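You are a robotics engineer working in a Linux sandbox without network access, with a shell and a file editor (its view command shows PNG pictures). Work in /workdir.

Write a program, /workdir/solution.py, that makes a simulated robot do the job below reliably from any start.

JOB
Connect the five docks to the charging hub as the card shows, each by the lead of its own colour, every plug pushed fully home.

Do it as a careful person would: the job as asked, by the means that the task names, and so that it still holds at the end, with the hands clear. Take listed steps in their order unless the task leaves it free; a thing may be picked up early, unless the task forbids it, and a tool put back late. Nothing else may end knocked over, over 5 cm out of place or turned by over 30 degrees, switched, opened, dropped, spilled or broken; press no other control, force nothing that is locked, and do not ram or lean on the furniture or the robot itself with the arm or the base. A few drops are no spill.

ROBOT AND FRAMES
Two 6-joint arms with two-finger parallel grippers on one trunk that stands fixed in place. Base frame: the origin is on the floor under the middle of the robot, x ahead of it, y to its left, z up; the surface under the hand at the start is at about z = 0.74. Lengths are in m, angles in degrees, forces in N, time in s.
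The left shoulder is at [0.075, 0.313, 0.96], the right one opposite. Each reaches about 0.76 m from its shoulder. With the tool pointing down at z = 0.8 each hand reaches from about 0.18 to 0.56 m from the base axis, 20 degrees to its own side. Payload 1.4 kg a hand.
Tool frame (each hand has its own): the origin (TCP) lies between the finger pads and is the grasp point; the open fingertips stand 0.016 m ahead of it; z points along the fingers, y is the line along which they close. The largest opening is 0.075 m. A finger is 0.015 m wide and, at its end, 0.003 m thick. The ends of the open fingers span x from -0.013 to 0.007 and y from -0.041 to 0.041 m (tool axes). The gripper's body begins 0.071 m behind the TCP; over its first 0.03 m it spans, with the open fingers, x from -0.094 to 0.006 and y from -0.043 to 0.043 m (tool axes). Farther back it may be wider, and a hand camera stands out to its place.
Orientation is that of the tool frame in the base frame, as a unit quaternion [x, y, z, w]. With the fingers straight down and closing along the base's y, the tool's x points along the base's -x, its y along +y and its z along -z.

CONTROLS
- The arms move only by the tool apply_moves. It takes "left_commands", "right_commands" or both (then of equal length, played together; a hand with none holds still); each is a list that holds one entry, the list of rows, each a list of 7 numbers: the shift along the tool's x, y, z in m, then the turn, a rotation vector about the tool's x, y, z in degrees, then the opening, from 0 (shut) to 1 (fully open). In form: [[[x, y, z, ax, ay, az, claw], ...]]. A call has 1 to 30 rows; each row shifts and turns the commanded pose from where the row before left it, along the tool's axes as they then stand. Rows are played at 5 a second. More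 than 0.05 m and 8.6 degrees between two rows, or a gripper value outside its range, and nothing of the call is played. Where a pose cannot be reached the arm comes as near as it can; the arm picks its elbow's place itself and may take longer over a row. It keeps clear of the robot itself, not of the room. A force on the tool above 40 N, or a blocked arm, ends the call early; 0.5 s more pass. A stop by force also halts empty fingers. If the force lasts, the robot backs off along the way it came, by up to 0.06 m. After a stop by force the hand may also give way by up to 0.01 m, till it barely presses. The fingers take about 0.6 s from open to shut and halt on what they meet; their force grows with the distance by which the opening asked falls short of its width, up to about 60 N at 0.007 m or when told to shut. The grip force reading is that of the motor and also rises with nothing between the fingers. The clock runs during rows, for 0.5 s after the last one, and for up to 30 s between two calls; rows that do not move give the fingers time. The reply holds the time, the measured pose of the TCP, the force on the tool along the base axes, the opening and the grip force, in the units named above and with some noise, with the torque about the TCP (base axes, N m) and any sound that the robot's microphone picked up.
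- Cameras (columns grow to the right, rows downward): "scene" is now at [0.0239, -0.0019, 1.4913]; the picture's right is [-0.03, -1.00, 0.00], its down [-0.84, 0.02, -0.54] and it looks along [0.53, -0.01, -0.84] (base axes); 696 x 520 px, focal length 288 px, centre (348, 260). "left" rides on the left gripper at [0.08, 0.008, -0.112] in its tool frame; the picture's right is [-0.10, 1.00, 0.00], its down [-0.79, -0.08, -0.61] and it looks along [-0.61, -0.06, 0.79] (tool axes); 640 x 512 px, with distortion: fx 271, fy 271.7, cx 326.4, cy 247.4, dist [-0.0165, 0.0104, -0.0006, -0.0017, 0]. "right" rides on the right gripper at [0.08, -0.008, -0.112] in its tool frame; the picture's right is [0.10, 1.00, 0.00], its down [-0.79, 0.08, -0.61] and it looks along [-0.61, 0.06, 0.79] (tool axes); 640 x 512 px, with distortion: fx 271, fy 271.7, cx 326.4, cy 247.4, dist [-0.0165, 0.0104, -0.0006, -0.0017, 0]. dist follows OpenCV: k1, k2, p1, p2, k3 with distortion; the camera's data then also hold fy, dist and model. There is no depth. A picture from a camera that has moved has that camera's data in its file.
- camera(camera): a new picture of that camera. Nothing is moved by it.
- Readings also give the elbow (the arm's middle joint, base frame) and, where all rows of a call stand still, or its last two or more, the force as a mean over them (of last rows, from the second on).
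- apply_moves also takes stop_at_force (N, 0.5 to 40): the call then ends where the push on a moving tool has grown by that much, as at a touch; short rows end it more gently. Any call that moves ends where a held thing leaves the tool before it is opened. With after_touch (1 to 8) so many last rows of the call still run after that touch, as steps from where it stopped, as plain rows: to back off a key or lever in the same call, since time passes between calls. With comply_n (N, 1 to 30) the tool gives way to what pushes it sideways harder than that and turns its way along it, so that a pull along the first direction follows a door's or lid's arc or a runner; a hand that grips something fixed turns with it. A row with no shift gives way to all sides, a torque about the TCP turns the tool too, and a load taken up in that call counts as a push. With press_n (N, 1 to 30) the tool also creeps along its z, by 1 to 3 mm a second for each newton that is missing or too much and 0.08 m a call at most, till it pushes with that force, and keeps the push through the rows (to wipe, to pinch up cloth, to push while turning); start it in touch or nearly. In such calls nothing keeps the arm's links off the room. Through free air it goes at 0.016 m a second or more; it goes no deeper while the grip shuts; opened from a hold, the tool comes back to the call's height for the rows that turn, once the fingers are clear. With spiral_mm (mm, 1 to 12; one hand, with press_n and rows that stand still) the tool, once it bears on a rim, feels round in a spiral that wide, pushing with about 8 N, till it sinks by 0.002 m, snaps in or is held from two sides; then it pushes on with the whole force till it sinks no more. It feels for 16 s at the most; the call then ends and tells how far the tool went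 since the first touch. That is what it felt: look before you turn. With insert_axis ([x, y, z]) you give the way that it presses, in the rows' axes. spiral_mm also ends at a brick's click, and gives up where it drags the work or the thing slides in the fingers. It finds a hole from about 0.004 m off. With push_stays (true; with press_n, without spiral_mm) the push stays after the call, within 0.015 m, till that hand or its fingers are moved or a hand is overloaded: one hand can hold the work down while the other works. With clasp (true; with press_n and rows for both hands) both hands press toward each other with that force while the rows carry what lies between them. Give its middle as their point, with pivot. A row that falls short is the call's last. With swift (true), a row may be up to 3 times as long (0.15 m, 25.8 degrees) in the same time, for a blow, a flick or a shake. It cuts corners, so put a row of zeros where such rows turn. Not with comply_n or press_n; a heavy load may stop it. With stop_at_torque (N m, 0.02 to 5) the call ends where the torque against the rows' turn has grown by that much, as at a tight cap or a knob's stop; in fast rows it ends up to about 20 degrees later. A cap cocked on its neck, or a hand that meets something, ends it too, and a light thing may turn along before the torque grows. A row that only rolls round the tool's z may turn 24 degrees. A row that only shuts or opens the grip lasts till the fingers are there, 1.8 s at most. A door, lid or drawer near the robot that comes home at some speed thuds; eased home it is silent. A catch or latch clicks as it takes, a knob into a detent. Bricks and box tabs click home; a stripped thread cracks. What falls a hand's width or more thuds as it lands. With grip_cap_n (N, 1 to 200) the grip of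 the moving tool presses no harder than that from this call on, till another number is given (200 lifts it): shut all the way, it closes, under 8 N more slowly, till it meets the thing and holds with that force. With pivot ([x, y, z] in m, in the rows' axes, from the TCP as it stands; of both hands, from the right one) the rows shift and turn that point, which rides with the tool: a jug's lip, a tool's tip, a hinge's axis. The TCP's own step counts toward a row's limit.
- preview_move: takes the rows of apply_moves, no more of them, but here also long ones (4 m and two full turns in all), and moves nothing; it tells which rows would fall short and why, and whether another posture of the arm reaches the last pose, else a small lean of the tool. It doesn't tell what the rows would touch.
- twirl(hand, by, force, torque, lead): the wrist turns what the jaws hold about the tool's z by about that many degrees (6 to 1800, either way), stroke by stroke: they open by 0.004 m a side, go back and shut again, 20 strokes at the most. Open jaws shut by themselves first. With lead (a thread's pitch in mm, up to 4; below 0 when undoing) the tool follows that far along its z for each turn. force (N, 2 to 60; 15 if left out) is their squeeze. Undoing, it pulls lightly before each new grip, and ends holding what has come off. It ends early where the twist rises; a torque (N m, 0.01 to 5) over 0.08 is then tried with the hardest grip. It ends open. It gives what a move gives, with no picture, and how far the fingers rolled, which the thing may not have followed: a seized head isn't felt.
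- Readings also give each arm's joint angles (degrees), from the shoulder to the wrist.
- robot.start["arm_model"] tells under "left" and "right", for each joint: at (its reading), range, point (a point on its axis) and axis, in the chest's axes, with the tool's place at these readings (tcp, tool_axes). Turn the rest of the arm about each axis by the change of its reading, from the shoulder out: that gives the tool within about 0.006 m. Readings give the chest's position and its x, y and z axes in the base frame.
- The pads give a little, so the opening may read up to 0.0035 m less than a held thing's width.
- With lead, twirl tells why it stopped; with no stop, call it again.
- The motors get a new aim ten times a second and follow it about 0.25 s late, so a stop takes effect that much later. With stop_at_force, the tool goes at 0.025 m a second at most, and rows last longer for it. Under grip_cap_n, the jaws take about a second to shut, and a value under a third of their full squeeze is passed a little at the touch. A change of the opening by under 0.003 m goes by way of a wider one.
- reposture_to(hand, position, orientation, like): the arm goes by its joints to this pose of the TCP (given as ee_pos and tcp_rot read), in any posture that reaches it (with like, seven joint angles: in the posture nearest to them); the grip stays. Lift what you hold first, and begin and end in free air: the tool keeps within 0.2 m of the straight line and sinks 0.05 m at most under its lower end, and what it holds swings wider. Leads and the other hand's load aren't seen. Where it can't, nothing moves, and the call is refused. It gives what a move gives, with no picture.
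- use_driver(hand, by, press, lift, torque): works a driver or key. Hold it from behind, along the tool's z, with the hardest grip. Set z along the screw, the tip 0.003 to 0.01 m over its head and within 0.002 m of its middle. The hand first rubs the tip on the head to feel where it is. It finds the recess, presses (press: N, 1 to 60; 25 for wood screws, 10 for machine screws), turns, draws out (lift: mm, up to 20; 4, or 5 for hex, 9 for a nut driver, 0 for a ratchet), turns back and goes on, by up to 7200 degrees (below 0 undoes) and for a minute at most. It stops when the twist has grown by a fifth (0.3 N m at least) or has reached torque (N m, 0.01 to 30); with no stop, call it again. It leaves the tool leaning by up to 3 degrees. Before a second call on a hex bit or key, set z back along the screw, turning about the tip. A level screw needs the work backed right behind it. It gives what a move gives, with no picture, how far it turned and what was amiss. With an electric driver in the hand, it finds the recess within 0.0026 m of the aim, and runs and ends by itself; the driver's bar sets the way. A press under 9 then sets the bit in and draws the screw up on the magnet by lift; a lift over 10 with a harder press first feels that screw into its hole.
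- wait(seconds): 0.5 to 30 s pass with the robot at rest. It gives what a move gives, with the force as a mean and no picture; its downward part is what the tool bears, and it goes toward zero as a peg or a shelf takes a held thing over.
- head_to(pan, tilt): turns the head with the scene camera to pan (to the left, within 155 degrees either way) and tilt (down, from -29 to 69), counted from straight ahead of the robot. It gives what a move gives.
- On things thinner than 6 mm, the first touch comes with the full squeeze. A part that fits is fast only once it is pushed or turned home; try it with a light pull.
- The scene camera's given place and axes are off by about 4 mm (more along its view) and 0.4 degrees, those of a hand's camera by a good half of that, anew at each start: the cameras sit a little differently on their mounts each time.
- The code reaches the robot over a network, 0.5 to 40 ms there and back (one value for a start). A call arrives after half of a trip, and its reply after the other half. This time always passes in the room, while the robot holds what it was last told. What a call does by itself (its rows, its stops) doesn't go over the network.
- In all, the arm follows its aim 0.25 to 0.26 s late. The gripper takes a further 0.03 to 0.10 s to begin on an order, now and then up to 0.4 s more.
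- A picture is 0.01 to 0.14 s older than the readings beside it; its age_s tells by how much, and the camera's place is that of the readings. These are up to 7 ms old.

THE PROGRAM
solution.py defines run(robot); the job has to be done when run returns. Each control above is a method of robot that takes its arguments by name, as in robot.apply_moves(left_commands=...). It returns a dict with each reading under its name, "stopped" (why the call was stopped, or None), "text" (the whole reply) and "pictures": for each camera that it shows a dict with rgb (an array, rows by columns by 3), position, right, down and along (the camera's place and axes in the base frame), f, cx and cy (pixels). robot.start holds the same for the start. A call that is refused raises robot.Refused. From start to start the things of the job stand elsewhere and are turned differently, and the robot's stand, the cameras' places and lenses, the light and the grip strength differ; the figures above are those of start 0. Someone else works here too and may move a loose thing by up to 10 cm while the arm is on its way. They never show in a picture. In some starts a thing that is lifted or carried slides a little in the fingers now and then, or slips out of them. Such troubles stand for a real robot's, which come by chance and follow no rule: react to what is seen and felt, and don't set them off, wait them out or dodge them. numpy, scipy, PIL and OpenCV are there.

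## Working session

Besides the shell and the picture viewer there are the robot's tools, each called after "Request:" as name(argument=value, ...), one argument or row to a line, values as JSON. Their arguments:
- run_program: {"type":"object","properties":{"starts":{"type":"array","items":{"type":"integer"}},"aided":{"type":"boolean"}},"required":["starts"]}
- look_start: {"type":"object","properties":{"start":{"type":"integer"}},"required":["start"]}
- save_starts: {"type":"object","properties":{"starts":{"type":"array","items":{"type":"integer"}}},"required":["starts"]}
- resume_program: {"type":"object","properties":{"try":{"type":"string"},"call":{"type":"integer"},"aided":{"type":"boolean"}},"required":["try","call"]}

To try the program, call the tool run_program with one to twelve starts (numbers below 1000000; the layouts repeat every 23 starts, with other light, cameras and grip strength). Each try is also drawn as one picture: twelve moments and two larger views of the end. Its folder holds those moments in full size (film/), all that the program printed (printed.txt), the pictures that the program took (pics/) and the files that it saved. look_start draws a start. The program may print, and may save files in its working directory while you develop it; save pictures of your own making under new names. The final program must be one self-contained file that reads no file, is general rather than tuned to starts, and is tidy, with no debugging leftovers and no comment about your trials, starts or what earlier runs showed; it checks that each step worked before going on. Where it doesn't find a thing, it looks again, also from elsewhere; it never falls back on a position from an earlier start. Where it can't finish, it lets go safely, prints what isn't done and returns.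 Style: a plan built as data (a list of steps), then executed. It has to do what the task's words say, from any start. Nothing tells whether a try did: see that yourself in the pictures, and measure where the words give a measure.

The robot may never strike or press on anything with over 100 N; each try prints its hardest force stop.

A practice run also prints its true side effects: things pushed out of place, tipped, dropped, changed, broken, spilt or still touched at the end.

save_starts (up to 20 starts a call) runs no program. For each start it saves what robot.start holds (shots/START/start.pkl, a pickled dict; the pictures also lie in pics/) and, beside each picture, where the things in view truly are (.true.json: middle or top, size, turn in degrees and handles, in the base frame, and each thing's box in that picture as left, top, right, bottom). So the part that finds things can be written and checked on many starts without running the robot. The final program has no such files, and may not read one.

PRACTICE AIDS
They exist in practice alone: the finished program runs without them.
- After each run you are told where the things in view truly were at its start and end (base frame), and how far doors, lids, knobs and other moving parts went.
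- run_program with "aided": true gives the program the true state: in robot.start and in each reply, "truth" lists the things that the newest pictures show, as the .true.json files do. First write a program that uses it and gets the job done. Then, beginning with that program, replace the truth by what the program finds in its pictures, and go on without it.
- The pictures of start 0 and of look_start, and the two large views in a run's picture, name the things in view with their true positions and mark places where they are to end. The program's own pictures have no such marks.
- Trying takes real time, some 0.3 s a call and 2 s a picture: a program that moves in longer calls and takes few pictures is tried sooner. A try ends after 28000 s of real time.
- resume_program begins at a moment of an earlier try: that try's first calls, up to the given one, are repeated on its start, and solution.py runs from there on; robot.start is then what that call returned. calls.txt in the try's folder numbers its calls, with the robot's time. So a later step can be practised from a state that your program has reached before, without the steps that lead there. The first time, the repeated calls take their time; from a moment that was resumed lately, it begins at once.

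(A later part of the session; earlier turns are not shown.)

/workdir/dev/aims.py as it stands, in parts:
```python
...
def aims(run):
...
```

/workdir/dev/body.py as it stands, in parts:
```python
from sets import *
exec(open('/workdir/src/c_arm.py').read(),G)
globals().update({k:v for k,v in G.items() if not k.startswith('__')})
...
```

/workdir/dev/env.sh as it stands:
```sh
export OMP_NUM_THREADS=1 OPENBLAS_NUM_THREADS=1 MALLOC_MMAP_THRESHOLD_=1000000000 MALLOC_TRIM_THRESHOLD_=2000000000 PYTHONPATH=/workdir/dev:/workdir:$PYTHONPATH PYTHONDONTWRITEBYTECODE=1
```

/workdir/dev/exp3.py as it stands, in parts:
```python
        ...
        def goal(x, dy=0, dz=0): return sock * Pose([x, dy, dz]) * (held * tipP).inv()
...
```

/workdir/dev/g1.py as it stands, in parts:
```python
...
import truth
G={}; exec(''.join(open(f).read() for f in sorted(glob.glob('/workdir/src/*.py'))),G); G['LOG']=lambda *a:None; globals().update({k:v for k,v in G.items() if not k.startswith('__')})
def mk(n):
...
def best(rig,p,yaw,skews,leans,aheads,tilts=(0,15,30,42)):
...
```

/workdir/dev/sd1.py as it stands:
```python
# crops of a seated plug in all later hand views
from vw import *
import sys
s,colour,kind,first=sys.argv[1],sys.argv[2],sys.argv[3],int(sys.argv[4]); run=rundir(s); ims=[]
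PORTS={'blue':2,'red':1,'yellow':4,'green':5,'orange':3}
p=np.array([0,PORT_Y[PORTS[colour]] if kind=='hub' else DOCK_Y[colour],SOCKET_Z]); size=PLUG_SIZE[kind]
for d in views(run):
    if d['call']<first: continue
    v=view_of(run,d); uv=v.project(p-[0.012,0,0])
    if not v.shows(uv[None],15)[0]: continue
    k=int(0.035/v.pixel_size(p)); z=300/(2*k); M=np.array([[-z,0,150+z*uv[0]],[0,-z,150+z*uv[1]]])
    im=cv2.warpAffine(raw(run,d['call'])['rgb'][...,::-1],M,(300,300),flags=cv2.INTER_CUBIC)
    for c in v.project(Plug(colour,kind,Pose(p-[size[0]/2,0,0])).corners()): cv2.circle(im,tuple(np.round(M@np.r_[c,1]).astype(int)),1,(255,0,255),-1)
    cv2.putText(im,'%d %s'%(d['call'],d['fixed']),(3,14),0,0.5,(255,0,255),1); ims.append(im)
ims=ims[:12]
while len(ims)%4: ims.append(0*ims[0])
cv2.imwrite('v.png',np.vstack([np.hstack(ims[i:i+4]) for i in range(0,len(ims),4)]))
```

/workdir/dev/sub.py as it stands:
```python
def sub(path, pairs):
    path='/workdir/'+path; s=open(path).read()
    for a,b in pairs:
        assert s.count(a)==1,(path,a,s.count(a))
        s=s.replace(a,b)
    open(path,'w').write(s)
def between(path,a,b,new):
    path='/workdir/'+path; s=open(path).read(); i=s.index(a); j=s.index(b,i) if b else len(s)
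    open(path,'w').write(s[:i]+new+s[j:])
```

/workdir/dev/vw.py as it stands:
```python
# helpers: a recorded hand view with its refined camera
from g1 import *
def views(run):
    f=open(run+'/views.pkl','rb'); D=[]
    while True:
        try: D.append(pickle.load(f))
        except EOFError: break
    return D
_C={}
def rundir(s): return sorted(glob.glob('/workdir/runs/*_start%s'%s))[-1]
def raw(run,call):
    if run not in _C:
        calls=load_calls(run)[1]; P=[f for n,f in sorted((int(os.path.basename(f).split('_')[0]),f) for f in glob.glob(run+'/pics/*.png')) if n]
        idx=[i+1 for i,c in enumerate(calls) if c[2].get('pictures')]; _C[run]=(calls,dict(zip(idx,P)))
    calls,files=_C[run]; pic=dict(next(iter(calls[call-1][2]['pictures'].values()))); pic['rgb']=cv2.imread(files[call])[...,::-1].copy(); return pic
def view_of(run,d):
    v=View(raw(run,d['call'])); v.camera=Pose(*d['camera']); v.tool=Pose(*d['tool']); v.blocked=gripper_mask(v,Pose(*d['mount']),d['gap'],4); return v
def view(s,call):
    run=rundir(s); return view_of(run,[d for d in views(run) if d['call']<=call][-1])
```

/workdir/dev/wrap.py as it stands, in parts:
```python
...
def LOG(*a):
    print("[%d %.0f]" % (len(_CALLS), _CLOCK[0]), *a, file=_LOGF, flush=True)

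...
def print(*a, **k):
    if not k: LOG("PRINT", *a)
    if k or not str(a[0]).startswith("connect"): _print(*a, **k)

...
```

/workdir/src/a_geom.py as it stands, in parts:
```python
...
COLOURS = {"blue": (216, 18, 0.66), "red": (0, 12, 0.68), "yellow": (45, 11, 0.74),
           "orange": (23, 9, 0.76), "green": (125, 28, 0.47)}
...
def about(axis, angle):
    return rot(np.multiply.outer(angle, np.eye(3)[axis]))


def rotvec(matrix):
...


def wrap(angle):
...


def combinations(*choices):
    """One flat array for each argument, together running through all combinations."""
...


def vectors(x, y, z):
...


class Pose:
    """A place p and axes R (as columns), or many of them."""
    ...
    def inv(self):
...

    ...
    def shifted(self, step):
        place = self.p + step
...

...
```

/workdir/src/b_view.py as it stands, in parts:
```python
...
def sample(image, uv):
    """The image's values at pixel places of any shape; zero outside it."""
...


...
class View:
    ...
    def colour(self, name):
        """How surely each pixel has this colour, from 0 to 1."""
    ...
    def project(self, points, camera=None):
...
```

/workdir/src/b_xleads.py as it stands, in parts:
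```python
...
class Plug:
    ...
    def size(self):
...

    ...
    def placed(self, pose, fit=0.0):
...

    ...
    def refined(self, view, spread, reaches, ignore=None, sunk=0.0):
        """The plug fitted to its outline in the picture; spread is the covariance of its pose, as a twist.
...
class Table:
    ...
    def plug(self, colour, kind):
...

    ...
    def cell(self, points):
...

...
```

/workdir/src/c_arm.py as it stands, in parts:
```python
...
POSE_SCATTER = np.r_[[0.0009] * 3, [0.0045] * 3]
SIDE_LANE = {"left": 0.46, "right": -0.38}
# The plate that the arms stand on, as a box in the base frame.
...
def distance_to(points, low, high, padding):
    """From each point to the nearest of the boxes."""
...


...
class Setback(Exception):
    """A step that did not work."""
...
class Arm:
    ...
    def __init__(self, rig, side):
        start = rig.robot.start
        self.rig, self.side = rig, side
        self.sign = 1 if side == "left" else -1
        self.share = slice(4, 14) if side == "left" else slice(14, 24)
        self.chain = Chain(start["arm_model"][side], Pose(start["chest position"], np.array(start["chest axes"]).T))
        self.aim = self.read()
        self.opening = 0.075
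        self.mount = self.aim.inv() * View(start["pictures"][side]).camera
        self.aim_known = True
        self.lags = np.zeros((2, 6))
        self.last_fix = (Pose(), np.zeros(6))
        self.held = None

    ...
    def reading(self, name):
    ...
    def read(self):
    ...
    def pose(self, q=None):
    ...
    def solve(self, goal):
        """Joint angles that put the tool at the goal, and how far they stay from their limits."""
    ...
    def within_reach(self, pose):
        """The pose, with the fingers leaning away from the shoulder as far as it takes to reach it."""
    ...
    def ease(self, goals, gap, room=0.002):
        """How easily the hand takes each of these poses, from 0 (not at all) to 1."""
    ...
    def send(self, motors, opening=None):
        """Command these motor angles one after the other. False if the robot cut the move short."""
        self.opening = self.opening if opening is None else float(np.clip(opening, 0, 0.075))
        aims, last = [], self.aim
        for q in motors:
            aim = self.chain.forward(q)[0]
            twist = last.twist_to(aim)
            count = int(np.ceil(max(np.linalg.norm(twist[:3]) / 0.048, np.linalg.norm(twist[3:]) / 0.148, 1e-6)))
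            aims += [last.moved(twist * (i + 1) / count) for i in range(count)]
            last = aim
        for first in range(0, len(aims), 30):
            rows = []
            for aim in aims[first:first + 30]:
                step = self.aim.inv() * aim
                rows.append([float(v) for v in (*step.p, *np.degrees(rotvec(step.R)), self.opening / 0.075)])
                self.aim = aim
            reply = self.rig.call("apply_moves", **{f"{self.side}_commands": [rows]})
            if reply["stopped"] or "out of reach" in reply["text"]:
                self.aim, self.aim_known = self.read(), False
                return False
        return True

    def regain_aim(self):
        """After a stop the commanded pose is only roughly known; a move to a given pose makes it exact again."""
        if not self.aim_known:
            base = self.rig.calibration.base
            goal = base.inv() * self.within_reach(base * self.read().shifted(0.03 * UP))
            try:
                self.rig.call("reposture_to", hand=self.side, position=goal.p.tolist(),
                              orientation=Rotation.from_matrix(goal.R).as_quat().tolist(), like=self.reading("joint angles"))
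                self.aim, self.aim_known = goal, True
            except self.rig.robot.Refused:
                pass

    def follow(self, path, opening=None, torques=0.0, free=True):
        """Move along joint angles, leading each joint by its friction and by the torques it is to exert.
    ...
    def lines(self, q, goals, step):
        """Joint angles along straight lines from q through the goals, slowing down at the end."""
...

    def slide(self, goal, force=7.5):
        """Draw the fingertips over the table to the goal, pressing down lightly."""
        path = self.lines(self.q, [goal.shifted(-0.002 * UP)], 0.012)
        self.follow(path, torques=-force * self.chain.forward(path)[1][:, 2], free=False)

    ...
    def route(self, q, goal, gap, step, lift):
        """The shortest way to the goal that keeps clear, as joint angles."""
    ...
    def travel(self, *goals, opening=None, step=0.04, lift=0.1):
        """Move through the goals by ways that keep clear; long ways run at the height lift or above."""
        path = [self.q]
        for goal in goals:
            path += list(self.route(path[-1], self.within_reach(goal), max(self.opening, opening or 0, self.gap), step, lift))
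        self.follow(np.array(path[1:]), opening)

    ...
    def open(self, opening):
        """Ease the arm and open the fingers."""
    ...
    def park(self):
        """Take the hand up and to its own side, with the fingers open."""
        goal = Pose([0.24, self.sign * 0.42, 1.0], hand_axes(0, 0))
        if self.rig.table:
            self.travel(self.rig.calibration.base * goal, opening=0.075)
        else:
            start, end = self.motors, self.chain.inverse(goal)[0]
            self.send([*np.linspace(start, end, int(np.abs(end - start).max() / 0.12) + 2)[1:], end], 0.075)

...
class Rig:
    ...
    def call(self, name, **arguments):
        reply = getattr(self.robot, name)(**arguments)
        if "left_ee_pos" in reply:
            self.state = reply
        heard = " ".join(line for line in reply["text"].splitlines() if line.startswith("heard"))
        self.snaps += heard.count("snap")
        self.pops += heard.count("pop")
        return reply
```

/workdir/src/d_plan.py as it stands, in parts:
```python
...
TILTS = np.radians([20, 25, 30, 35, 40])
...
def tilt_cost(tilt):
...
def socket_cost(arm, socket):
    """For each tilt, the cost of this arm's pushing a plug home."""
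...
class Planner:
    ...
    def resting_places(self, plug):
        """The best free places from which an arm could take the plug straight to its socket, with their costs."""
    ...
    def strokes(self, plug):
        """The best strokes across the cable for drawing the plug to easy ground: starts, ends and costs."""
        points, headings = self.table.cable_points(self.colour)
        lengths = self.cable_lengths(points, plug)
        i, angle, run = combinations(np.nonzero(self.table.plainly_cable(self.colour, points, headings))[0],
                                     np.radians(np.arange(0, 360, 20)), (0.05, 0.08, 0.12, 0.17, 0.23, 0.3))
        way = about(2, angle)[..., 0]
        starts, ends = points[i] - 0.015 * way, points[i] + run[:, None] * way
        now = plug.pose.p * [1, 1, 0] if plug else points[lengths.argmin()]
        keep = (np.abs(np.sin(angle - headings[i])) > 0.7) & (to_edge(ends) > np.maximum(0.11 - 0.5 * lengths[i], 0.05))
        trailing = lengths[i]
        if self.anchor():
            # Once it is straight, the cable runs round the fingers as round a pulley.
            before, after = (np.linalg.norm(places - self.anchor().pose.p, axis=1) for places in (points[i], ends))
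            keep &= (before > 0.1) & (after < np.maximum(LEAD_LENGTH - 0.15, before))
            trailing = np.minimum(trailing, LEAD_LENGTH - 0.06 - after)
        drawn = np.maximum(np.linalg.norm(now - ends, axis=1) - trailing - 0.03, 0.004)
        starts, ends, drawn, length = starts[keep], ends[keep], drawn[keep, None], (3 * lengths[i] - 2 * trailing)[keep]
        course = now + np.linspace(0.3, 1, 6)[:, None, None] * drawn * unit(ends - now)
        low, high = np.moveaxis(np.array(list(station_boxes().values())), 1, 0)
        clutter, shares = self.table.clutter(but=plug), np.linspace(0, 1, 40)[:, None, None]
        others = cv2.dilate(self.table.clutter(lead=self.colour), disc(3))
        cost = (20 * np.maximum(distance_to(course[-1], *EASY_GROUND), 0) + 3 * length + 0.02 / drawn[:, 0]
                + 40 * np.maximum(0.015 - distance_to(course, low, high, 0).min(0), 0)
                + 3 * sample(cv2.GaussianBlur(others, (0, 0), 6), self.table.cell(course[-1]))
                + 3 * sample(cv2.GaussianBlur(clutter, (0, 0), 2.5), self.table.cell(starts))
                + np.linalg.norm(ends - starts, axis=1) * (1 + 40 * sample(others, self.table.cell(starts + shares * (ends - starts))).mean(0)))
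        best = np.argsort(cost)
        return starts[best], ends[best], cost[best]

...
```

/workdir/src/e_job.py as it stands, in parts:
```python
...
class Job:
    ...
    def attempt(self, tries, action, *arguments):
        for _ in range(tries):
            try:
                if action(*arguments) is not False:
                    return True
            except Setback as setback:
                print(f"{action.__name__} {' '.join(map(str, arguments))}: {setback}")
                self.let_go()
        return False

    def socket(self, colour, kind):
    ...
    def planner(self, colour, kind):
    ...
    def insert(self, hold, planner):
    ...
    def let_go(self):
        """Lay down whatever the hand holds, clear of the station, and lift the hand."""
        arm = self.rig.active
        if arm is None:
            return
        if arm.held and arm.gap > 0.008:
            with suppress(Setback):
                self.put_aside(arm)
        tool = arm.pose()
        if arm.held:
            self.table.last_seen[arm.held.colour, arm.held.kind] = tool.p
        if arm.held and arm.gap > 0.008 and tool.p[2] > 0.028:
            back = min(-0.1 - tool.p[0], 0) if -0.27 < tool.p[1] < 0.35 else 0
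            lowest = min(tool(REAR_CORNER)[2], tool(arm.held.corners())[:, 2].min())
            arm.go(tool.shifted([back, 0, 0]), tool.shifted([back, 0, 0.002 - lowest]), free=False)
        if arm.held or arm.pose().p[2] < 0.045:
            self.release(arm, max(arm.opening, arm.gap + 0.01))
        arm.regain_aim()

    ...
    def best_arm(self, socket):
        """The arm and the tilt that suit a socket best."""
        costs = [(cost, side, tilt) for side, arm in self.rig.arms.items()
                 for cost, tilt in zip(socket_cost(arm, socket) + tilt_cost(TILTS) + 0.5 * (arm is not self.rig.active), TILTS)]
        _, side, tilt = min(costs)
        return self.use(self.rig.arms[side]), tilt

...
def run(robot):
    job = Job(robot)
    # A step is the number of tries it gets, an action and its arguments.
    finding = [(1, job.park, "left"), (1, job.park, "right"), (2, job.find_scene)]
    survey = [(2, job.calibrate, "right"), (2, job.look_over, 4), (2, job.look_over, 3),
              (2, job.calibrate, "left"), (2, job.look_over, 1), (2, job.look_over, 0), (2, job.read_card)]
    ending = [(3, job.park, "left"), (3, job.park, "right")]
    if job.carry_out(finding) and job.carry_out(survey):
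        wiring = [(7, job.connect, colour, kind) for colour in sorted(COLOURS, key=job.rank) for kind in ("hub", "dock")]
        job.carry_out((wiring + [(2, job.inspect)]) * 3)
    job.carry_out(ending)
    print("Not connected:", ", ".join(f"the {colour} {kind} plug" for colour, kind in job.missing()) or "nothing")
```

View /workdir/dev/v.png

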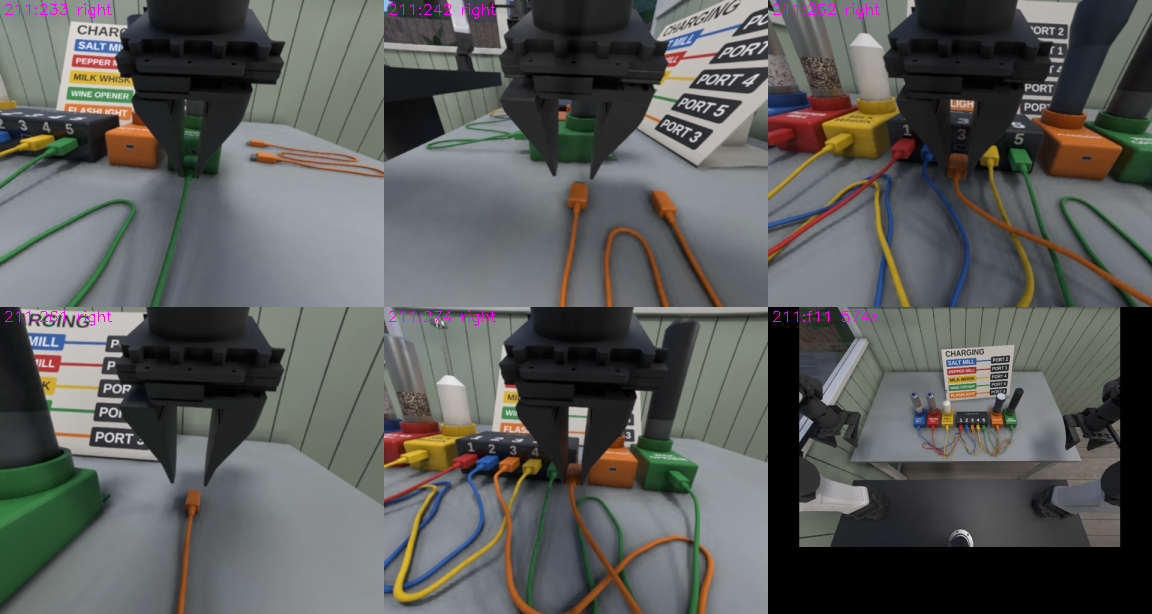

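```bash
cd /workdir/dev && . ./env.sh && python sd1.py 211 green hub 219 && cp v.png v1.png && python sd1.py 211 green dock 239 && python - <<'EOF'
import cv2,numpy as np
a,b=cv2.imread('v1.png'),cv2.imread('v.png'); cv2.imwrite('v.png',np.vstack([a[:600],b[:300]]))
EOF
```

```text
(no output)
```

View /workdir/dev/v.png

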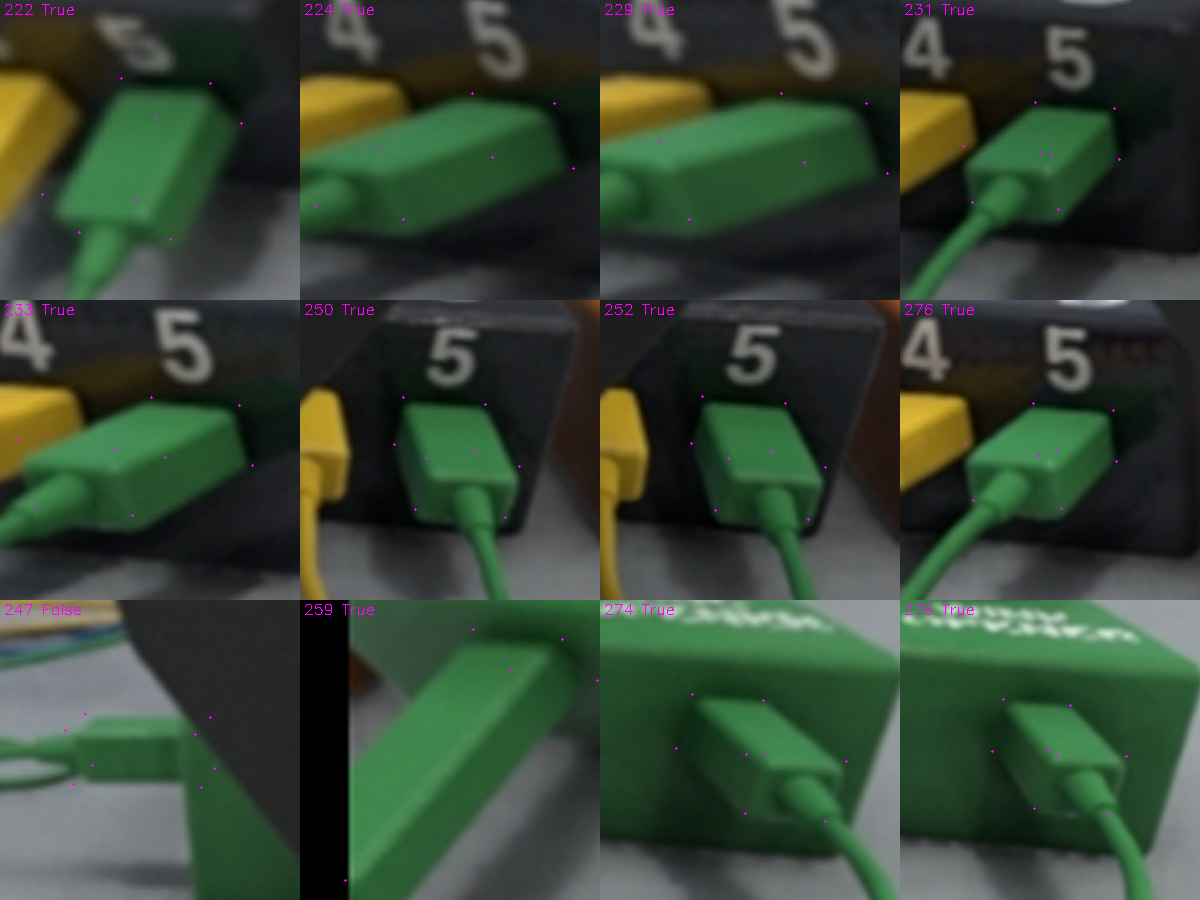

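```bash
cd /workdir && . dev/env.sh && mkdir -p old/v18 && cp src/*.py old/v18/ && cat > /tmp/ed.py <<'EOF'
import sys; sys.path.insert(0,'dev')
from sub import sub, between
sub('src/c_arm.py',[
('''            rows = []
            for aim in aims[first:first + 30]:
                step = self.aim.inv() * aim
                rows.append([float(v) for v in (*step.p, *np.degrees(rotvec(step.R)), self.opening / 0.075)])
                self.aim = aim
            reply = self.rig.call("apply_moves", **{f"{self.side}_commands": [rows]})
            if reply["stopped"] or "out of reach" in reply["text"]:
                self.aim, self.aim_known = self.read(), False
                return False
''','''            some = aims[first:first + 30]
            steps = [before.inv() * aim for before, aim in zip([self.aim] + some, some)]
            rows = [np.r_[step.p, np.degrees(rotvec(step.R)), self.opening / WIDE_OPEN].tolist() for step in steps]
            reply = self.rig.call("apply_moves", **{f"{self.side}_commands": [rows]})
            if reply["stopped"] or "out of reach" in reply["text"]:
                self.aim, self.aim_known = self.read(), False
                return False
            self.aim = some[-1]
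'''),
('''            try:
                self.rig.call("reposture_to", hand=self.side, position=goal.p.tolist(),
                              orientation=Rotation.from_matrix(goal.R).as_quat().tolist(), like=self.reading("joint angles"))
                self.aim, self.aim_known = goal, True
            except self.rig.robot.Refused:
                pass
''','''            with suppress(Setback):
                self.rig.call("reposture_to", hand=self.side, position=goal.p.tolist(), like=self.reading("joint angles"),
                              orientation=Rotation.from_matrix(goal.R).as_quat().tolist())
                self.aim, self.aim_known = goal, True
'''),
('''        reply = getattr(self.robot, name)(**arguments)
''','''        try:
            reply = getattr(self.robot, name)(**arguments)
        except self.robot.Refused as refusal:
            raise Setback(f"{name} was refused: {refusal}") from refusal
'''),
('self.opening = 0.075\n','self.opening = WIDE_OPEN\n'),
('np.clip(opening, 0, 0.075)','np.clip(opening, 0, WIDE_OPEN)'),
('goal, opening=0.075)','goal, opening=WIDE_OPEN)'),
('[1:], end], 0.075)','[1:], end], WIDE_OPEN)'),
('SIDE_LANE = {','WIDE_OPEN = 0.075\nSIDE_LANE = {'),
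])
sub('src/e_job.py',[('opening=0.075)','opening=WIDE_OPEN)'),
('''            except Setback as setback:
                print(f"{action.__name__} {' '.join(map(str, arguments))}: {setback}")
                self.let_go()
''','''            except (Setback, ValueError, cv2.error) as setback:
                print(f"{action.__name__} {' '.join(map(str, arguments))}: {setback}")
                with suppress(Setback):
                    self.let_go()
''')])
EOF
python /tmp/ed.py; cat > dev/final.py <<'EOF'
import glob,re
head='''"""Connects five docks to a charging hub as the card shows, each by the lead of its own colour.

The head camera finds the station and the card; the hand cameras read the card again, find the leads and
keep the arms calibrated on the station. Each plug is taken, checked in the fingers, lined up and pushed
until it is heard to snap home. Plugs that lie badly are first shifted, rolled over or raked nearer.
"""
'''
text=head+''.join(open(f).read() for f in sorted(glob.glob('/workdir/src/*.py')))
text=''.join(l for l in text.splitlines(True) if not l.lstrip().startswith('LOG('))
text=re.sub(r'\n\n+# -----',r'\n\n\n# -----',text)
assert 'LOG' not in text
open('/workdir/final.py','w').write(text)
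EOF
python dev/final.py; python -m pyflakes final.py; wc final.py; awk 'length>120{print FNR": "length": "$0}' final.py
```

```text
  1946  11879 100247 final.py
575: 122:             uv = view.project(pose(vectors(0, *combinations(np.linspace(0.02, 0.18, 17), height + np.r_[-0.014, 0.014]))))
898: 127: FINGER_POINTS = np.array([(x, y, z) for z, y, front in ((0.016, 0.003, -0.013), (0.004, 0.006, -0.02), (-0.008, 0.009, -0.028),
1084: 122:                 self.rig.call("reposture_to", hand=self.side, position=goal.p.tolist(), like=self.reading("joint angles"),
1158: 123:         self.follow(path, torques=np.outer(forces, np.r_[way, np.cross(tool.R @ self.held.pose.p, way)] @ jac), free=False)
1201: 126:             path += list(self.route(path[-1], self.within_reach(goal), max(self.opening, opening or 0, self.gap), step, lift))
1300: 124: # The purpose is to "insert" the plug, to "shift" it or to "rake" it nearer by its cable; the last two stop at the pose end.
1307: 125: RAKE_POSTURES = np.radians([(turn, tilt, 0) for turn in (-35, 0, 35) for tilt in (20, 32, 42)] + [(0, 44, -90), (0, 44, 90)])
1427: 122:         for roll, height in [(roll, height) for roll in (-1, 1) for height in (0.008, 0.02)] if on_side else [(0, 0.001)]:
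1436: 127:         x, y, heading = combinations((-0.13, -0.1, -0.07), np.arange(-0.45, 0.55, 0.025), np.radians(np.arange(-90, 91, 22.5)))
1450: 130:         cost += 5 * sample(crowd, self.table.cell(places)) + length + 0.2 * np.abs(wrap(heading - plug.pose.yaw)) - 0.3 * trailing
1495: 144:                 + np.linalg.norm(ends - starts, axis=1) * (1 + 40 * sample(others, self.table.cell(starts + shares * (ends - starts))).mean(0)))
1518: 123:             total = (costs[some, None, None] + first_cost.reshape(-1, count, 1) + last_cost.reshape(-1, 1, count) + change)
1522: 130:                 if total[k].min() < best.cost and arm.ease(arm.pose(arm.lines(arm.solve(start)[0], [end], 0.02)), 0, 0.006).all():
1654: 125:             {"insert": self.insert, "shift": self.shift, "rake": self.rake, "hoist": self.hoist}[hold.purpose](hold, planner)
1720: 124:             fits.append(plug.placed(guess * Pose([along, 0, up])).refined(view, modes.T @ modes, (6, 3, 2), ignore, 0.0004))
1753: 138:         vias = [pose for pose, wanted in ((above, crossed), (via, abs(across) > 0.15)) if wanted and arm.ease(pose[None], arm.gap)[0] > 0]
1796: 135:         self.table.seated[plug.colour, plug.kind] = plug.placed(self.socket(plug.colour, plug.kind).shifted([-plug.size[0] / 2, 0, 0]))
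1855: 130:         spots = planner.resting_places(plug.placed(Pose([*lying.p[:2], plug.size[1 if on_side else 2] / 2], about(2, lying.yaw))))
1886: 128:                  for cost, tilt in zip(socket_cost(arm, socket) + tilt_cost(TILTS) + 0.5 * (arm is not self.rig.active), TILTS)]
1943: 121:         wiring = [(7, job.connect, colour, kind) for colour in sorted(COLOURS, key=job.rank) for kind in ("hub", "dock")]
python3.13: No module named pyflakes
```

```bash
cd /workdir && . dev/env.sh && cat > /tmp/ed.py <<'EOF'
import sys; sys.path.insert(0,'dev')
from sub import sub, between
sub('src/b_wcard.py',[('''            uv = view.project(pose(vectors(0, *combinations(np.linspace(0.02, 0.18, 17), height + np.r_[-0.014, 0.014]))))
''','''            label = vectors(0, *combinations(np.linspace(0.02, 0.18, 17), height + np.r_[-0.014, 0.014]))
            uv = view.project(pose(label))
''')])
sub('src/c_arm.py',[
('''FINGER_POINTS = np.array([(x, y, z) for z, y, front in ((0.016, 0.003, -0.013), (0.004, 0.006, -0.02), (-0.008, 0.009, -0.028),
                                                        (-0.025, 0.014, -0.038), (-0.06, 0.025, -0.06))
                          for x in (0.007, front)])
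''','''FINGER_EDGE = [(-0.013, 0.003, 0.016), (-0.02, 0.006, 0.004), (-0.028, 0.009, -0.008), (-0.038, 0.014, -0.025),
               (-0.06, 0.025, -0.06)]
FINGER_POINTS = np.array([(x, y, z) for front, y, z in FINGER_EDGE for x in (0.007, front)])
'''),
('''position=goal.p.tolist(), like=self.reading("joint angles"),
                              orientation=Rotation.from_matrix(goal.R).as_quat().tolist())''','''position=goal.p.tolist(),
                              orientation=Rotation.from_matrix(goal.R).as_quat().tolist(),
                              like=self.reading("joint angles"))'''),
('''        self.follow(path, torques=np.outer(forces, np.r_[way, np.cross(tool.R @ self.held.pose.p, way)] @ jac), free=False)
''','''        wrench = np.r_[way, np.cross(tool.R @ self.held.pose.p, way)]
        self.follow(path, torques=np.outer(forces, wrench @ jac), free=False)
'''),
('''        path = [self.q]
        for goal in goals:
            path += list(self.route(path[-1], self.within_reach(goal), max(self.opening, opening or 0, self.gap), step, lift))
''','''        path, gap = [self.q], max(self.opening, opening or 0, self.gap)
        for goal in goals:
            path += list(self.route(path[-1], self.within_reach(goal), gap, step, lift))
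'''),
])
sub('src/d_plan.py',[
('''# The purpose is to "insert" the plug, to "shift" it or to "rake" it nearer by its cable; the last two stop at the pose end.
# A plug that hangs over the table's edge is to be got back with a "hoist" of its lead.
''','''# The purpose is to "insert" the plug, to "shift" it or to "rake" it nearer by its cable; the last two stop at
# the pose end. A plug that hangs over the table's edge is to be got back with a "hoist" of its lead.
'''),
('''for tilt in (20, 32, 42)] + [(0, 44, -90), (0, 44, 90)])''','''for tilt in (20, 32, 42)]
                           + [(0, 44, -90), (0, 44, 90)])'''),
('''        for roll, height in [(roll, height) for roll in (-1, 1) for height in (0.008, 0.02)] if on_side else [(0, 0.001)]:
''','''        for roll, height in zip(*combinations((-1, 1), (0.008, 0.02))) if on_side else [(0, 0.001)]:
'''),
('''        x, y, heading = combinations((-0.13, -0.1, -0.07), np.arange(-0.45, 0.55, 0.025), np.radians(np.arange(-90, 91, 22.5)))
''','''        x, y, heading = combinations((-0.13, -0.1, -0.07), np.arange(-0.45, 0.55, 0.025),
                                     np.radians(np.arange(-90, 91, 22.5)))
'''),
('''        cost += 5 * sample(crowd, self.table.cell(places)) + length + 0.2 * np.abs(wrap(heading - plug.pose.yaw)) - 0.3 * trailing
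''','''        turn = np.abs(wrap(heading - plug.pose.yaw))
        cost += 5 * sample(crowd, self.table.cell(places)) + length + 0.2 * turn - 0.3 * trailing
'''),
('''        cost = (20 * np.maximum(distance_to(course''','''        swept = sample(others, self.table.cell(starts + shares * (ends - starts))).mean(0)
        cost = (20 * np.maximum(distance_to(course'''),
('''(1 + 40 * sample(others, self.table.cell(starts + shares * (ends - starts))).mean(0)))''','''(1 + 40 * swept))'''),
('''            total = (costs[some, None, None] + first_cost.reshape(-1, count, 1) + last_cost.reshape(-1, 1, count) + change)
            total = total.reshape(len(some), -1)
''','''            pairs = first_cost.reshape(-1, count, 1) + last_cost.reshape(-1, 1, count) + change
            total = costs[some, None] + pairs.reshape(len(some), -1)
'''),
('''                if total[k].min() < best.cost and arm.ease(arm.pose(arm.lines(arm.solve(start)[0], [end], 0.02)), 0, 0.006).all():
''','''                if total[k].min() < best.cost and arm.can_slide(start, end):
'''),
])
sub('src/c_arm.py',[('''    def slide(self''','''    def can_slide(self, start, goal):
        return self.ease(self.pose(self.lines(self.solve(start)[0], [goal], 0.02)), 0, 0.006).all()

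    def slide(self''')])
sub('src/e_job.py',[
('''            {"insert": self.insert, "shift": self.shift, "rake": self.rake, "hoist": self.hoist}[hold.purpose](hold, planner)
''','''            actions = {"insert": self.insert, "shift": self.shift, "rake": self.rake, "hoist": self.hoist}
            actions[hold.purpose](hold, planner)
'''),
('''            fits.append(plug.placed(guess * Pose([along, 0, up])).refined(view, modes.T @ modes, (6, 3, 2), ignore, 0.0004))
''','''            slid = plug.placed(guess * Pose([along, 0, up]))
            fits.append(slid.refined(view, modes.T @ modes, (6, 3, 2), ignore, 0.0004))
'''),
('''(via, abs(across) > 0.15)) if wanted and arm.ease''','''(via, abs(across) > 0.15))
                if wanted and arm.ease'''),
('''        self.table.seated[plug.colour, plug.kind] = plug.placed(self.socket(plug.colour, plug.kind).shifted([-plug.size[0] / 2, 0, 0]))
''','''        home = self.socket(plug.colour, plug.kind).shifted([-plug.size[0] / 2, 0, 0])
        self.table.seated[plug.colour, plug.kind] = plug.placed(home)
'''),
('''        spots = planner.resting_places(plug.placed(Pose([*lying.p[:2], plug.size[1 if on_side else 2] / 2], about(2, lying.yaw))))
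''','''        below = Pose([*lying.p[:2], plug.size[1 if on_side else 2] / 2], about(2, lying.yaw))
        spots = planner.resting_places(plug.placed(below))
'''),
('''        costs = [(cost, side, tilt) for side, arm in self.rig.arms.items()
                 for cost, tilt in zip(socket_cost(arm, socket) + tilt_cost(TILTS) + 0.5 * (arm is not self.rig.active), TILTS)]
        _, side, tilt = min(costs)
''','''        _, side, tilt = min((cost + 0.5 * (arm is not self.rig.active), side, tilt)
                            for side, arm in self.rig.arms.items()
                            for cost, tilt in zip(socket_cost(arm, socket) + tilt_cost(TILTS), TILTS))
'''),
('''        wiring = [(7, job.connect, colour, kind) for colour in sorted(COLOURS, key=job.rank) for kind in ("hub", "dock")]
''','''        wiring = [(7, job.connect, colour, kind)
                  for colour in sorted(COLOURS, key=job.rank) for kind in ("hub", "dock")]
'''),
])
EOF
python /tmp/ed.py; python dev/final.py; awk 'length>120{print FNR": "length": "$0}' final.py; python - <<'EOF'
import ast,re,collections
src=open('final.py').read(); t=ast.parse(src)
names=collections.Counter(re.findall(r'[A-Za-z_]\w*',src))
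for n in ast.walk(t):
    if isinstance(n,(ast.FunctionDef,ast.ClassDef)) and names[n.name]<2 and not n.name.startswith('__'): print('unused def',n.name)
    if isinstance(n,ast.FunctionDef):
        st={x.id for x in ast.walk(n) if isinstance(x,ast.Name) and isinstance(x.ctx,ast.Store)}|{a.arg for a in n.args.args}
        ld={x.id for x in ast.walk(n) if isinstance(x,ast.Name) and isinstance(x.ctx,ast.Load)}
        if st-ld-{'_','self'}: print(n.name,st-ld-{'_','self'})
for n in t.body:
    if isinstance(n,ast.Assign):
        for x in ast.walk(n.targets[0]):
            if isinstance(x,ast.Name) and names[x.id]<2: print('unused',x.id)
stores={n.attr for n in ast.walk(t) if isinstance(n,ast.Attribute) and isinstance(n.ctx,ast.Store)}
loads={n.attr for n in ast.walk(t) if isinstance(n,ast.Attribute) and isinstance(n.ctx,ast.Load)}
print('attrs never read',stores-loads)
import builtins
defined={n.id for n in ast.walk(t) if isinstance(n,ast.Name) and isinstance(n.ctx,ast.Store)}|{n.name for n in ast.walk(t) if isinstance(n,(ast.FunctionDef,ast.ClassDef,ast.ExceptHandler))}|{a.arg for a in ast.walk(t) if isinstance(a,ast.arg)}|{(a.asname or a.name) for a in ast.walk(t) if isinstance(a,ast.alias)}|set(dir(builtins))
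print('undefined',{n.id for n in ast.walk(t) if isinstance(n,ast.Name)}-defined)
EOF
grep -n "#" final.py | cut -c1-150 | grep -v -- "-----" | wc -l; tail -22 final.py
```

```text
dock_overlap {'score'}
to_rake {'cost'}
attrs never read set()
undefined set()
38
        arm.go(pose.shifted(0.018 * UP), pose, free=False)
        arm.close()
        if not plug.fills(arm.gap):
            self.unseat(plug.colour, plug.kind)
            raise Setback(f"the {plug.colour} {plug.kind} plug is not in its socket")
        arm.held = plug.placed(arm.pose().inv() * plug.pose)
        return arm


def run(robot):
    job = Job(robot)
    # A step is the number of tries it gets, an action and its arguments.
    finding = [(1, job.park, "left"), (1, job.park, "right"), (2, job.find_scene)]
    survey = [(2, job.calibrate, "right"), (2, job.look_over, 4), (2, job.look_over, 3),
              (2, job.calibrate, "left"), (2, job.look_over, 1), (2, job.look_over, 0), (2, job.read_card)]
    ending = [(3, job.park, "left"), (3, job.park, "right")]
    if job.carry_out(finding) and job.carry_out(survey):
        wiring = [(7, job.connect, colour, kind)
                  for colour in sorted(COLOURS, key=job.rank) for kind in ("hub", "dock")]
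        job.carry_out((wiring + [(2, job.inspect)]) * 3)
    job.carry_out(ending)
    print("Not connected:", ", ".join(f"the {colour} {kind} plug" for colour, kind in job.missing()) or "nothing")
```

```bash
cd /workdir && . dev/env.sh && python dev/final.py && wc -l final.py && ls && sed -n 1,200p final.py
```

```text
1962 final.py
__pycache__
dev
final.py
old
pics
runs
shots
solution.py
src
start0
"""Connects five docks to a charging hub as the card shows, each by the lead of its own colour.

The head camera finds the station and the card; the hand cameras read the card again, find the leads and
keep the arms calibrated on the station. Each plug is taken, checked in the fingers, lined up and pushed
until it is heard to snap home. Plugs that lie badly are first shifted, rolled over or raked nearer.
"""
from collections import namedtuple
from contextlib import suppress
from itertools import permutations

import numpy as np
import cv2
from scipy.sparse.csgraph import dijkstra
from scipy.spatial.transform import Rotation

TABLE_Z = 0.74
UP = np.array([0.0, 0.0, 1.0])

# Hue, its half-width and the saturation of each colour.
COLOURS = {"blue": (216, 18, 0.66), "red": (0, 12, 0.68), "yellow": (45, 11, 0.74),
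           "orange": (23, 9, 0.76), "green": (125, 28, 0.47)}

# The charging station in its own frame: the origin is at the foot of the hub's front face,
# x leads into the sockets, y to the left.
DOCK_Y = {"blue": 0.302, "red": 0.222, "yellow": 0.142, "orange": -0.142, "green": -0.222}
PORT_Y = {1: 0.064, 2: 0.032, 3: 0.0, 4: -0.032, 5: -0.064}
DOCK_SIZE = np.array([0.109, 0.0653, 0.0454])
HUB_SIZE = np.array([0.08, 0.18, 0.056])
DOCK_ROUNDING = 0.0032
SOCKET_Z = 0.0293
DIGIT_Z = 0.0453
DOCK_SOCKET = {"blue": "flat", "red": "flat", "yellow": "round", "orange": "flat", "green": "round"}
TABLE = (np.array([-0.2, -0.55]), np.array([0.5, 0.635]))
WALL_Y = 0.69

# Length, width and height of the plugs' bodies, and how far their metal tongues stand out.
PLUG_SIZE = {"hub": np.array([0.0274, 0.0176, 0.0116]), "dock": np.array([0.0274, 0.0136, 0.0116])}
PLUG_ROUNDING = 0.0015
LEAD_LENGTH = 0.55
TONGUE = {"wide": 0.0095, "flat": 0.0065, "round": 0.0105}

# Strokes (mm) of the printed digits and of the sockets' rims.
DIGITS = {
    1: [[(-4.3, 3.4), (-0.3, 5.8), (0, 5.8), (0, -5.2)], [(-4.3, -5.4), (3.5, -5.4)]],
    2: [[(-4.1, 3), (-3.1, 5), (-0.4, 5.8), (2.2, 5), (3.1, 2.8), (1.9, 0.7), (-3.1, -3), (-4.3, -5.5), (3.6, -5.5)]],
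    3: [[(-4.3, 3.5), (-3, 5.3), (-0.5, 5.8), (2, 5.2), (3, 3.2), (1.7, 1), (-1.1, 0.3), (2, -0.3), (3.4, -2.7),
         (2.2, -5), (-0.5, -5.7), (-3.1, -5), (-4.5, -3.2)]],
    4: [[(2.1, -5.5), (2.1, 5.7), (1.2, 5.7), (-4.4, -3), (4.6, -3)]],
    5: [[(3.1, 5.7), (-3.4, 5.7), (-3.9, 0.2), (-2.2, 1.2), (0.1, 1.5), (2.5, 0.5), (3.5, -2), (2.5, -4.7),
         (-0.2, -5.7), (-2.9, -5), (-4.2, -3.3)]],
}
RIMS = {
    "wide": [[(-7, -3.2), (7, -3.2), (7, 3.2), (-7, 3.2), (-7, -3.2)]],
    "flat": [[(-5.2, -2.3), (5.2, -2.3), (5.2, 2.3), (-5.2, 2.3), (-5.2, -2.3)]],
    "round": [[(3.8 * np.cos(a), 3.8 * np.sin(a)) for a in np.linspace(0, 2 * np.pi, 33)]],
}

JOINTS = [0, 1, 3, 4, 5, 6]


# ---------------------------------------------------------------- geometry

def unit(v):
    return v / (np.linalg.norm(v, axis=-1, keepdims=True) + 1e-12)


def apply(matrix, vectors):
    vectors = np.asarray(vectors, float)
    return vectors @ matrix.T if matrix.ndim == 2 else (matrix @ vectors[..., None])[..., 0]


def rot(vector):
    """The matrix of a rotation vector, or of many."""
    vector = np.asarray(vector, float)
    return Rotation.from_rotvec(vector.reshape(-1, 3)).as_matrix().reshape(vector.shape + (3,))


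def about(axis, angle):
    return rot(np.multiply.outer(angle, np.eye(3)[axis]))


def rotvec(matrix):
    return Rotation.from_matrix(matrix.reshape(-1, 3, 3)).as_rotvec().reshape(matrix.shape[:-1])


def wrap(angle):
    return (angle + np.pi) % (2 * np.pi) - np.pi


def combinations(*choices):
    """One flat array for each argument, together running through all combinations."""
    return [grid.ravel() for grid in np.meshgrid(*choices, indexing="ij")]


def vectors(x, y, z):
    return np.stack(np.broadcast_arrays(x, y, z), -1).astype(float)


class Pose:
    """A place p and axes R (as columns), or many of them."""

    def __init__(self, p=(0, 0, 0), R=None):
        self.p = np.array(p, float)
        self.R = np.eye(3) if R is None else R

    def __mul__(self, other):
        return Pose(self(other.p), self.R @ other.R)

    def __call__(self, points):
        return apply(self.R, points) + self.p

    def __getitem__(self, index):
        return Pose(self.p[index], self.R[index])

    def inv(self):
        back = np.swapaxes(self.R, -1, -2)
        return Pose(-apply(back, self.p), back)

    def local(self, points):
        return apply(np.swapaxes(self.R, -1, -2), np.asarray(points) - self.p)

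    def shifted(self, step):
        place = self.p + step
        return Pose(place, np.broadcast_to(self.R, place.shape + (3,)))

    def moved(self, twist):
        """Shifted by twist[:3] and turned about its own origin by twist[3:], along the outer axes."""
        return Pose(self.p + twist[..., :3], rot(twist[..., 3:]) @ self.R)

    def twist_to(self, other):
        turn = rotvec(other.R @ np.swapaxes(self.R, -1, -2))
        return np.concatenate(np.broadcast_arrays(other.p - self.p, turn), -1)

    @property
    def yaw(self):
        return np.arctan2(self.R[..., 1, 0], self.R[..., 0, 0])


def hand_axes(heading, tilt):
    """Tool axes with the fingers down, leaning by tilt so that they point toward the heading."""
    return about(2, heading) @ about(1, -tilt) @ np.diag([-1.0, 1.0, -1.0])


def behind_box(eye, points, low, high):
    """Which points does the axis-parallel box hide from the eye?"""
    d = points - eye
    d = np.where(np.abs(d) < 1e-9, 1e-9, d)
    t1, t2 = (low - eye) / d, (high - eye) / d
    enter, leave = np.minimum(t1, t2).max(-1), np.maximum(t1, t2).min(-1)
    return (enter < leave) & (enter < 1) & (leave > 0)


def box_outline(size, rounding, eye, spacing):
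    """Points, outward normals and tangents along the outline of a rounded box, in its own frame."""
    half = np.asarray(size) / 2 - rounding
    points, normals, tangents = [], [], []
    for a in range(3):
        b, c = (a + 1) % 3, (a + 2) % 3
        for sb, sc in ((-1, -1), (-1, 1), (1, -1), (1, 1)):
            mid, normal = np.zeros(3), np.zeros(3)
            mid[b], mid[c] = sb * half[b], sc * half[c]
            normal[b], normal[c] = mid[c] - eye[c], eye[b] - mid[b]
            normal = unit(normal) * np.sign(normal[b] * sb + normal[c] * sc)
            if normal[b] * sb < 0 or normal[c] * sc < 0:
                continue
            n = max(2, int(2 * half[a] / spacing))
            along = ((np.arange(n) + 0.5) / n * 2 - 1) * half[a]
            points.append(mid + rounding * normal + along[:, None] * np.eye(3)[a])
            normals.append(np.tile(normal, (n, 1)))
            tangents.append(np.tile(np.eye(3)[a], (n, 1)))
    if not points:
        return np.zeros((3, 0, 3))
    return np.vstack(points), np.vstack(normals), np.vstack(tangents)


def robust_fit(residuals, x, prior, noise, rounds=4):
    """Minimise outlier-proof pixel residuals plus x' prior x. Returns x and what the data tell of it."""
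    info = np.zeros((len(x), len(x)))
    for _ in range(rounds):
        r = residuals(x)
        jac = np.array([(residuals(x + 1e-6 * e) - r) / 1e-6 for e in np.eye(len(x))]).T
        weight = 1 / (1 + (r / noise) ** 2) / (2 * noise) ** 2
        info = jac.T @ (jac * weight[:, None])
        x = x - np.linalg.solve(info + prior, jac.T @ (weight * r) + prior @ x)
    return x, info


class Chain:
    """Kinematics of one arm in the robot's base frame: a yaw, three pitches, a swing and a roll.

    Works on one set of joint angles or on many."""

    SCALE = np.array([1, 1, 1, 0.2, 0.2, 0.2])
    SQUARE = np.radians([0, 0, 90, 0, 90, 0])

    def __init__(self, model, chest):
        self.limits = np.radians(model["range"])[JOINTS]
        self.limits[2, 0] = np.radians(20)
        self.at = np.radians(model["at"])[JOINTS]
        self.points = chest(np.array(model["point"])[JOINTS])
```

```bash
cd /workdir && mkdir -p old/v19 && cp src/*.py final.py old/v19/ && cp final.py solution.py && ls runs | tail -5
```

```text
025_exp215
026_start211
026_start215
026_start221
026_start225
```

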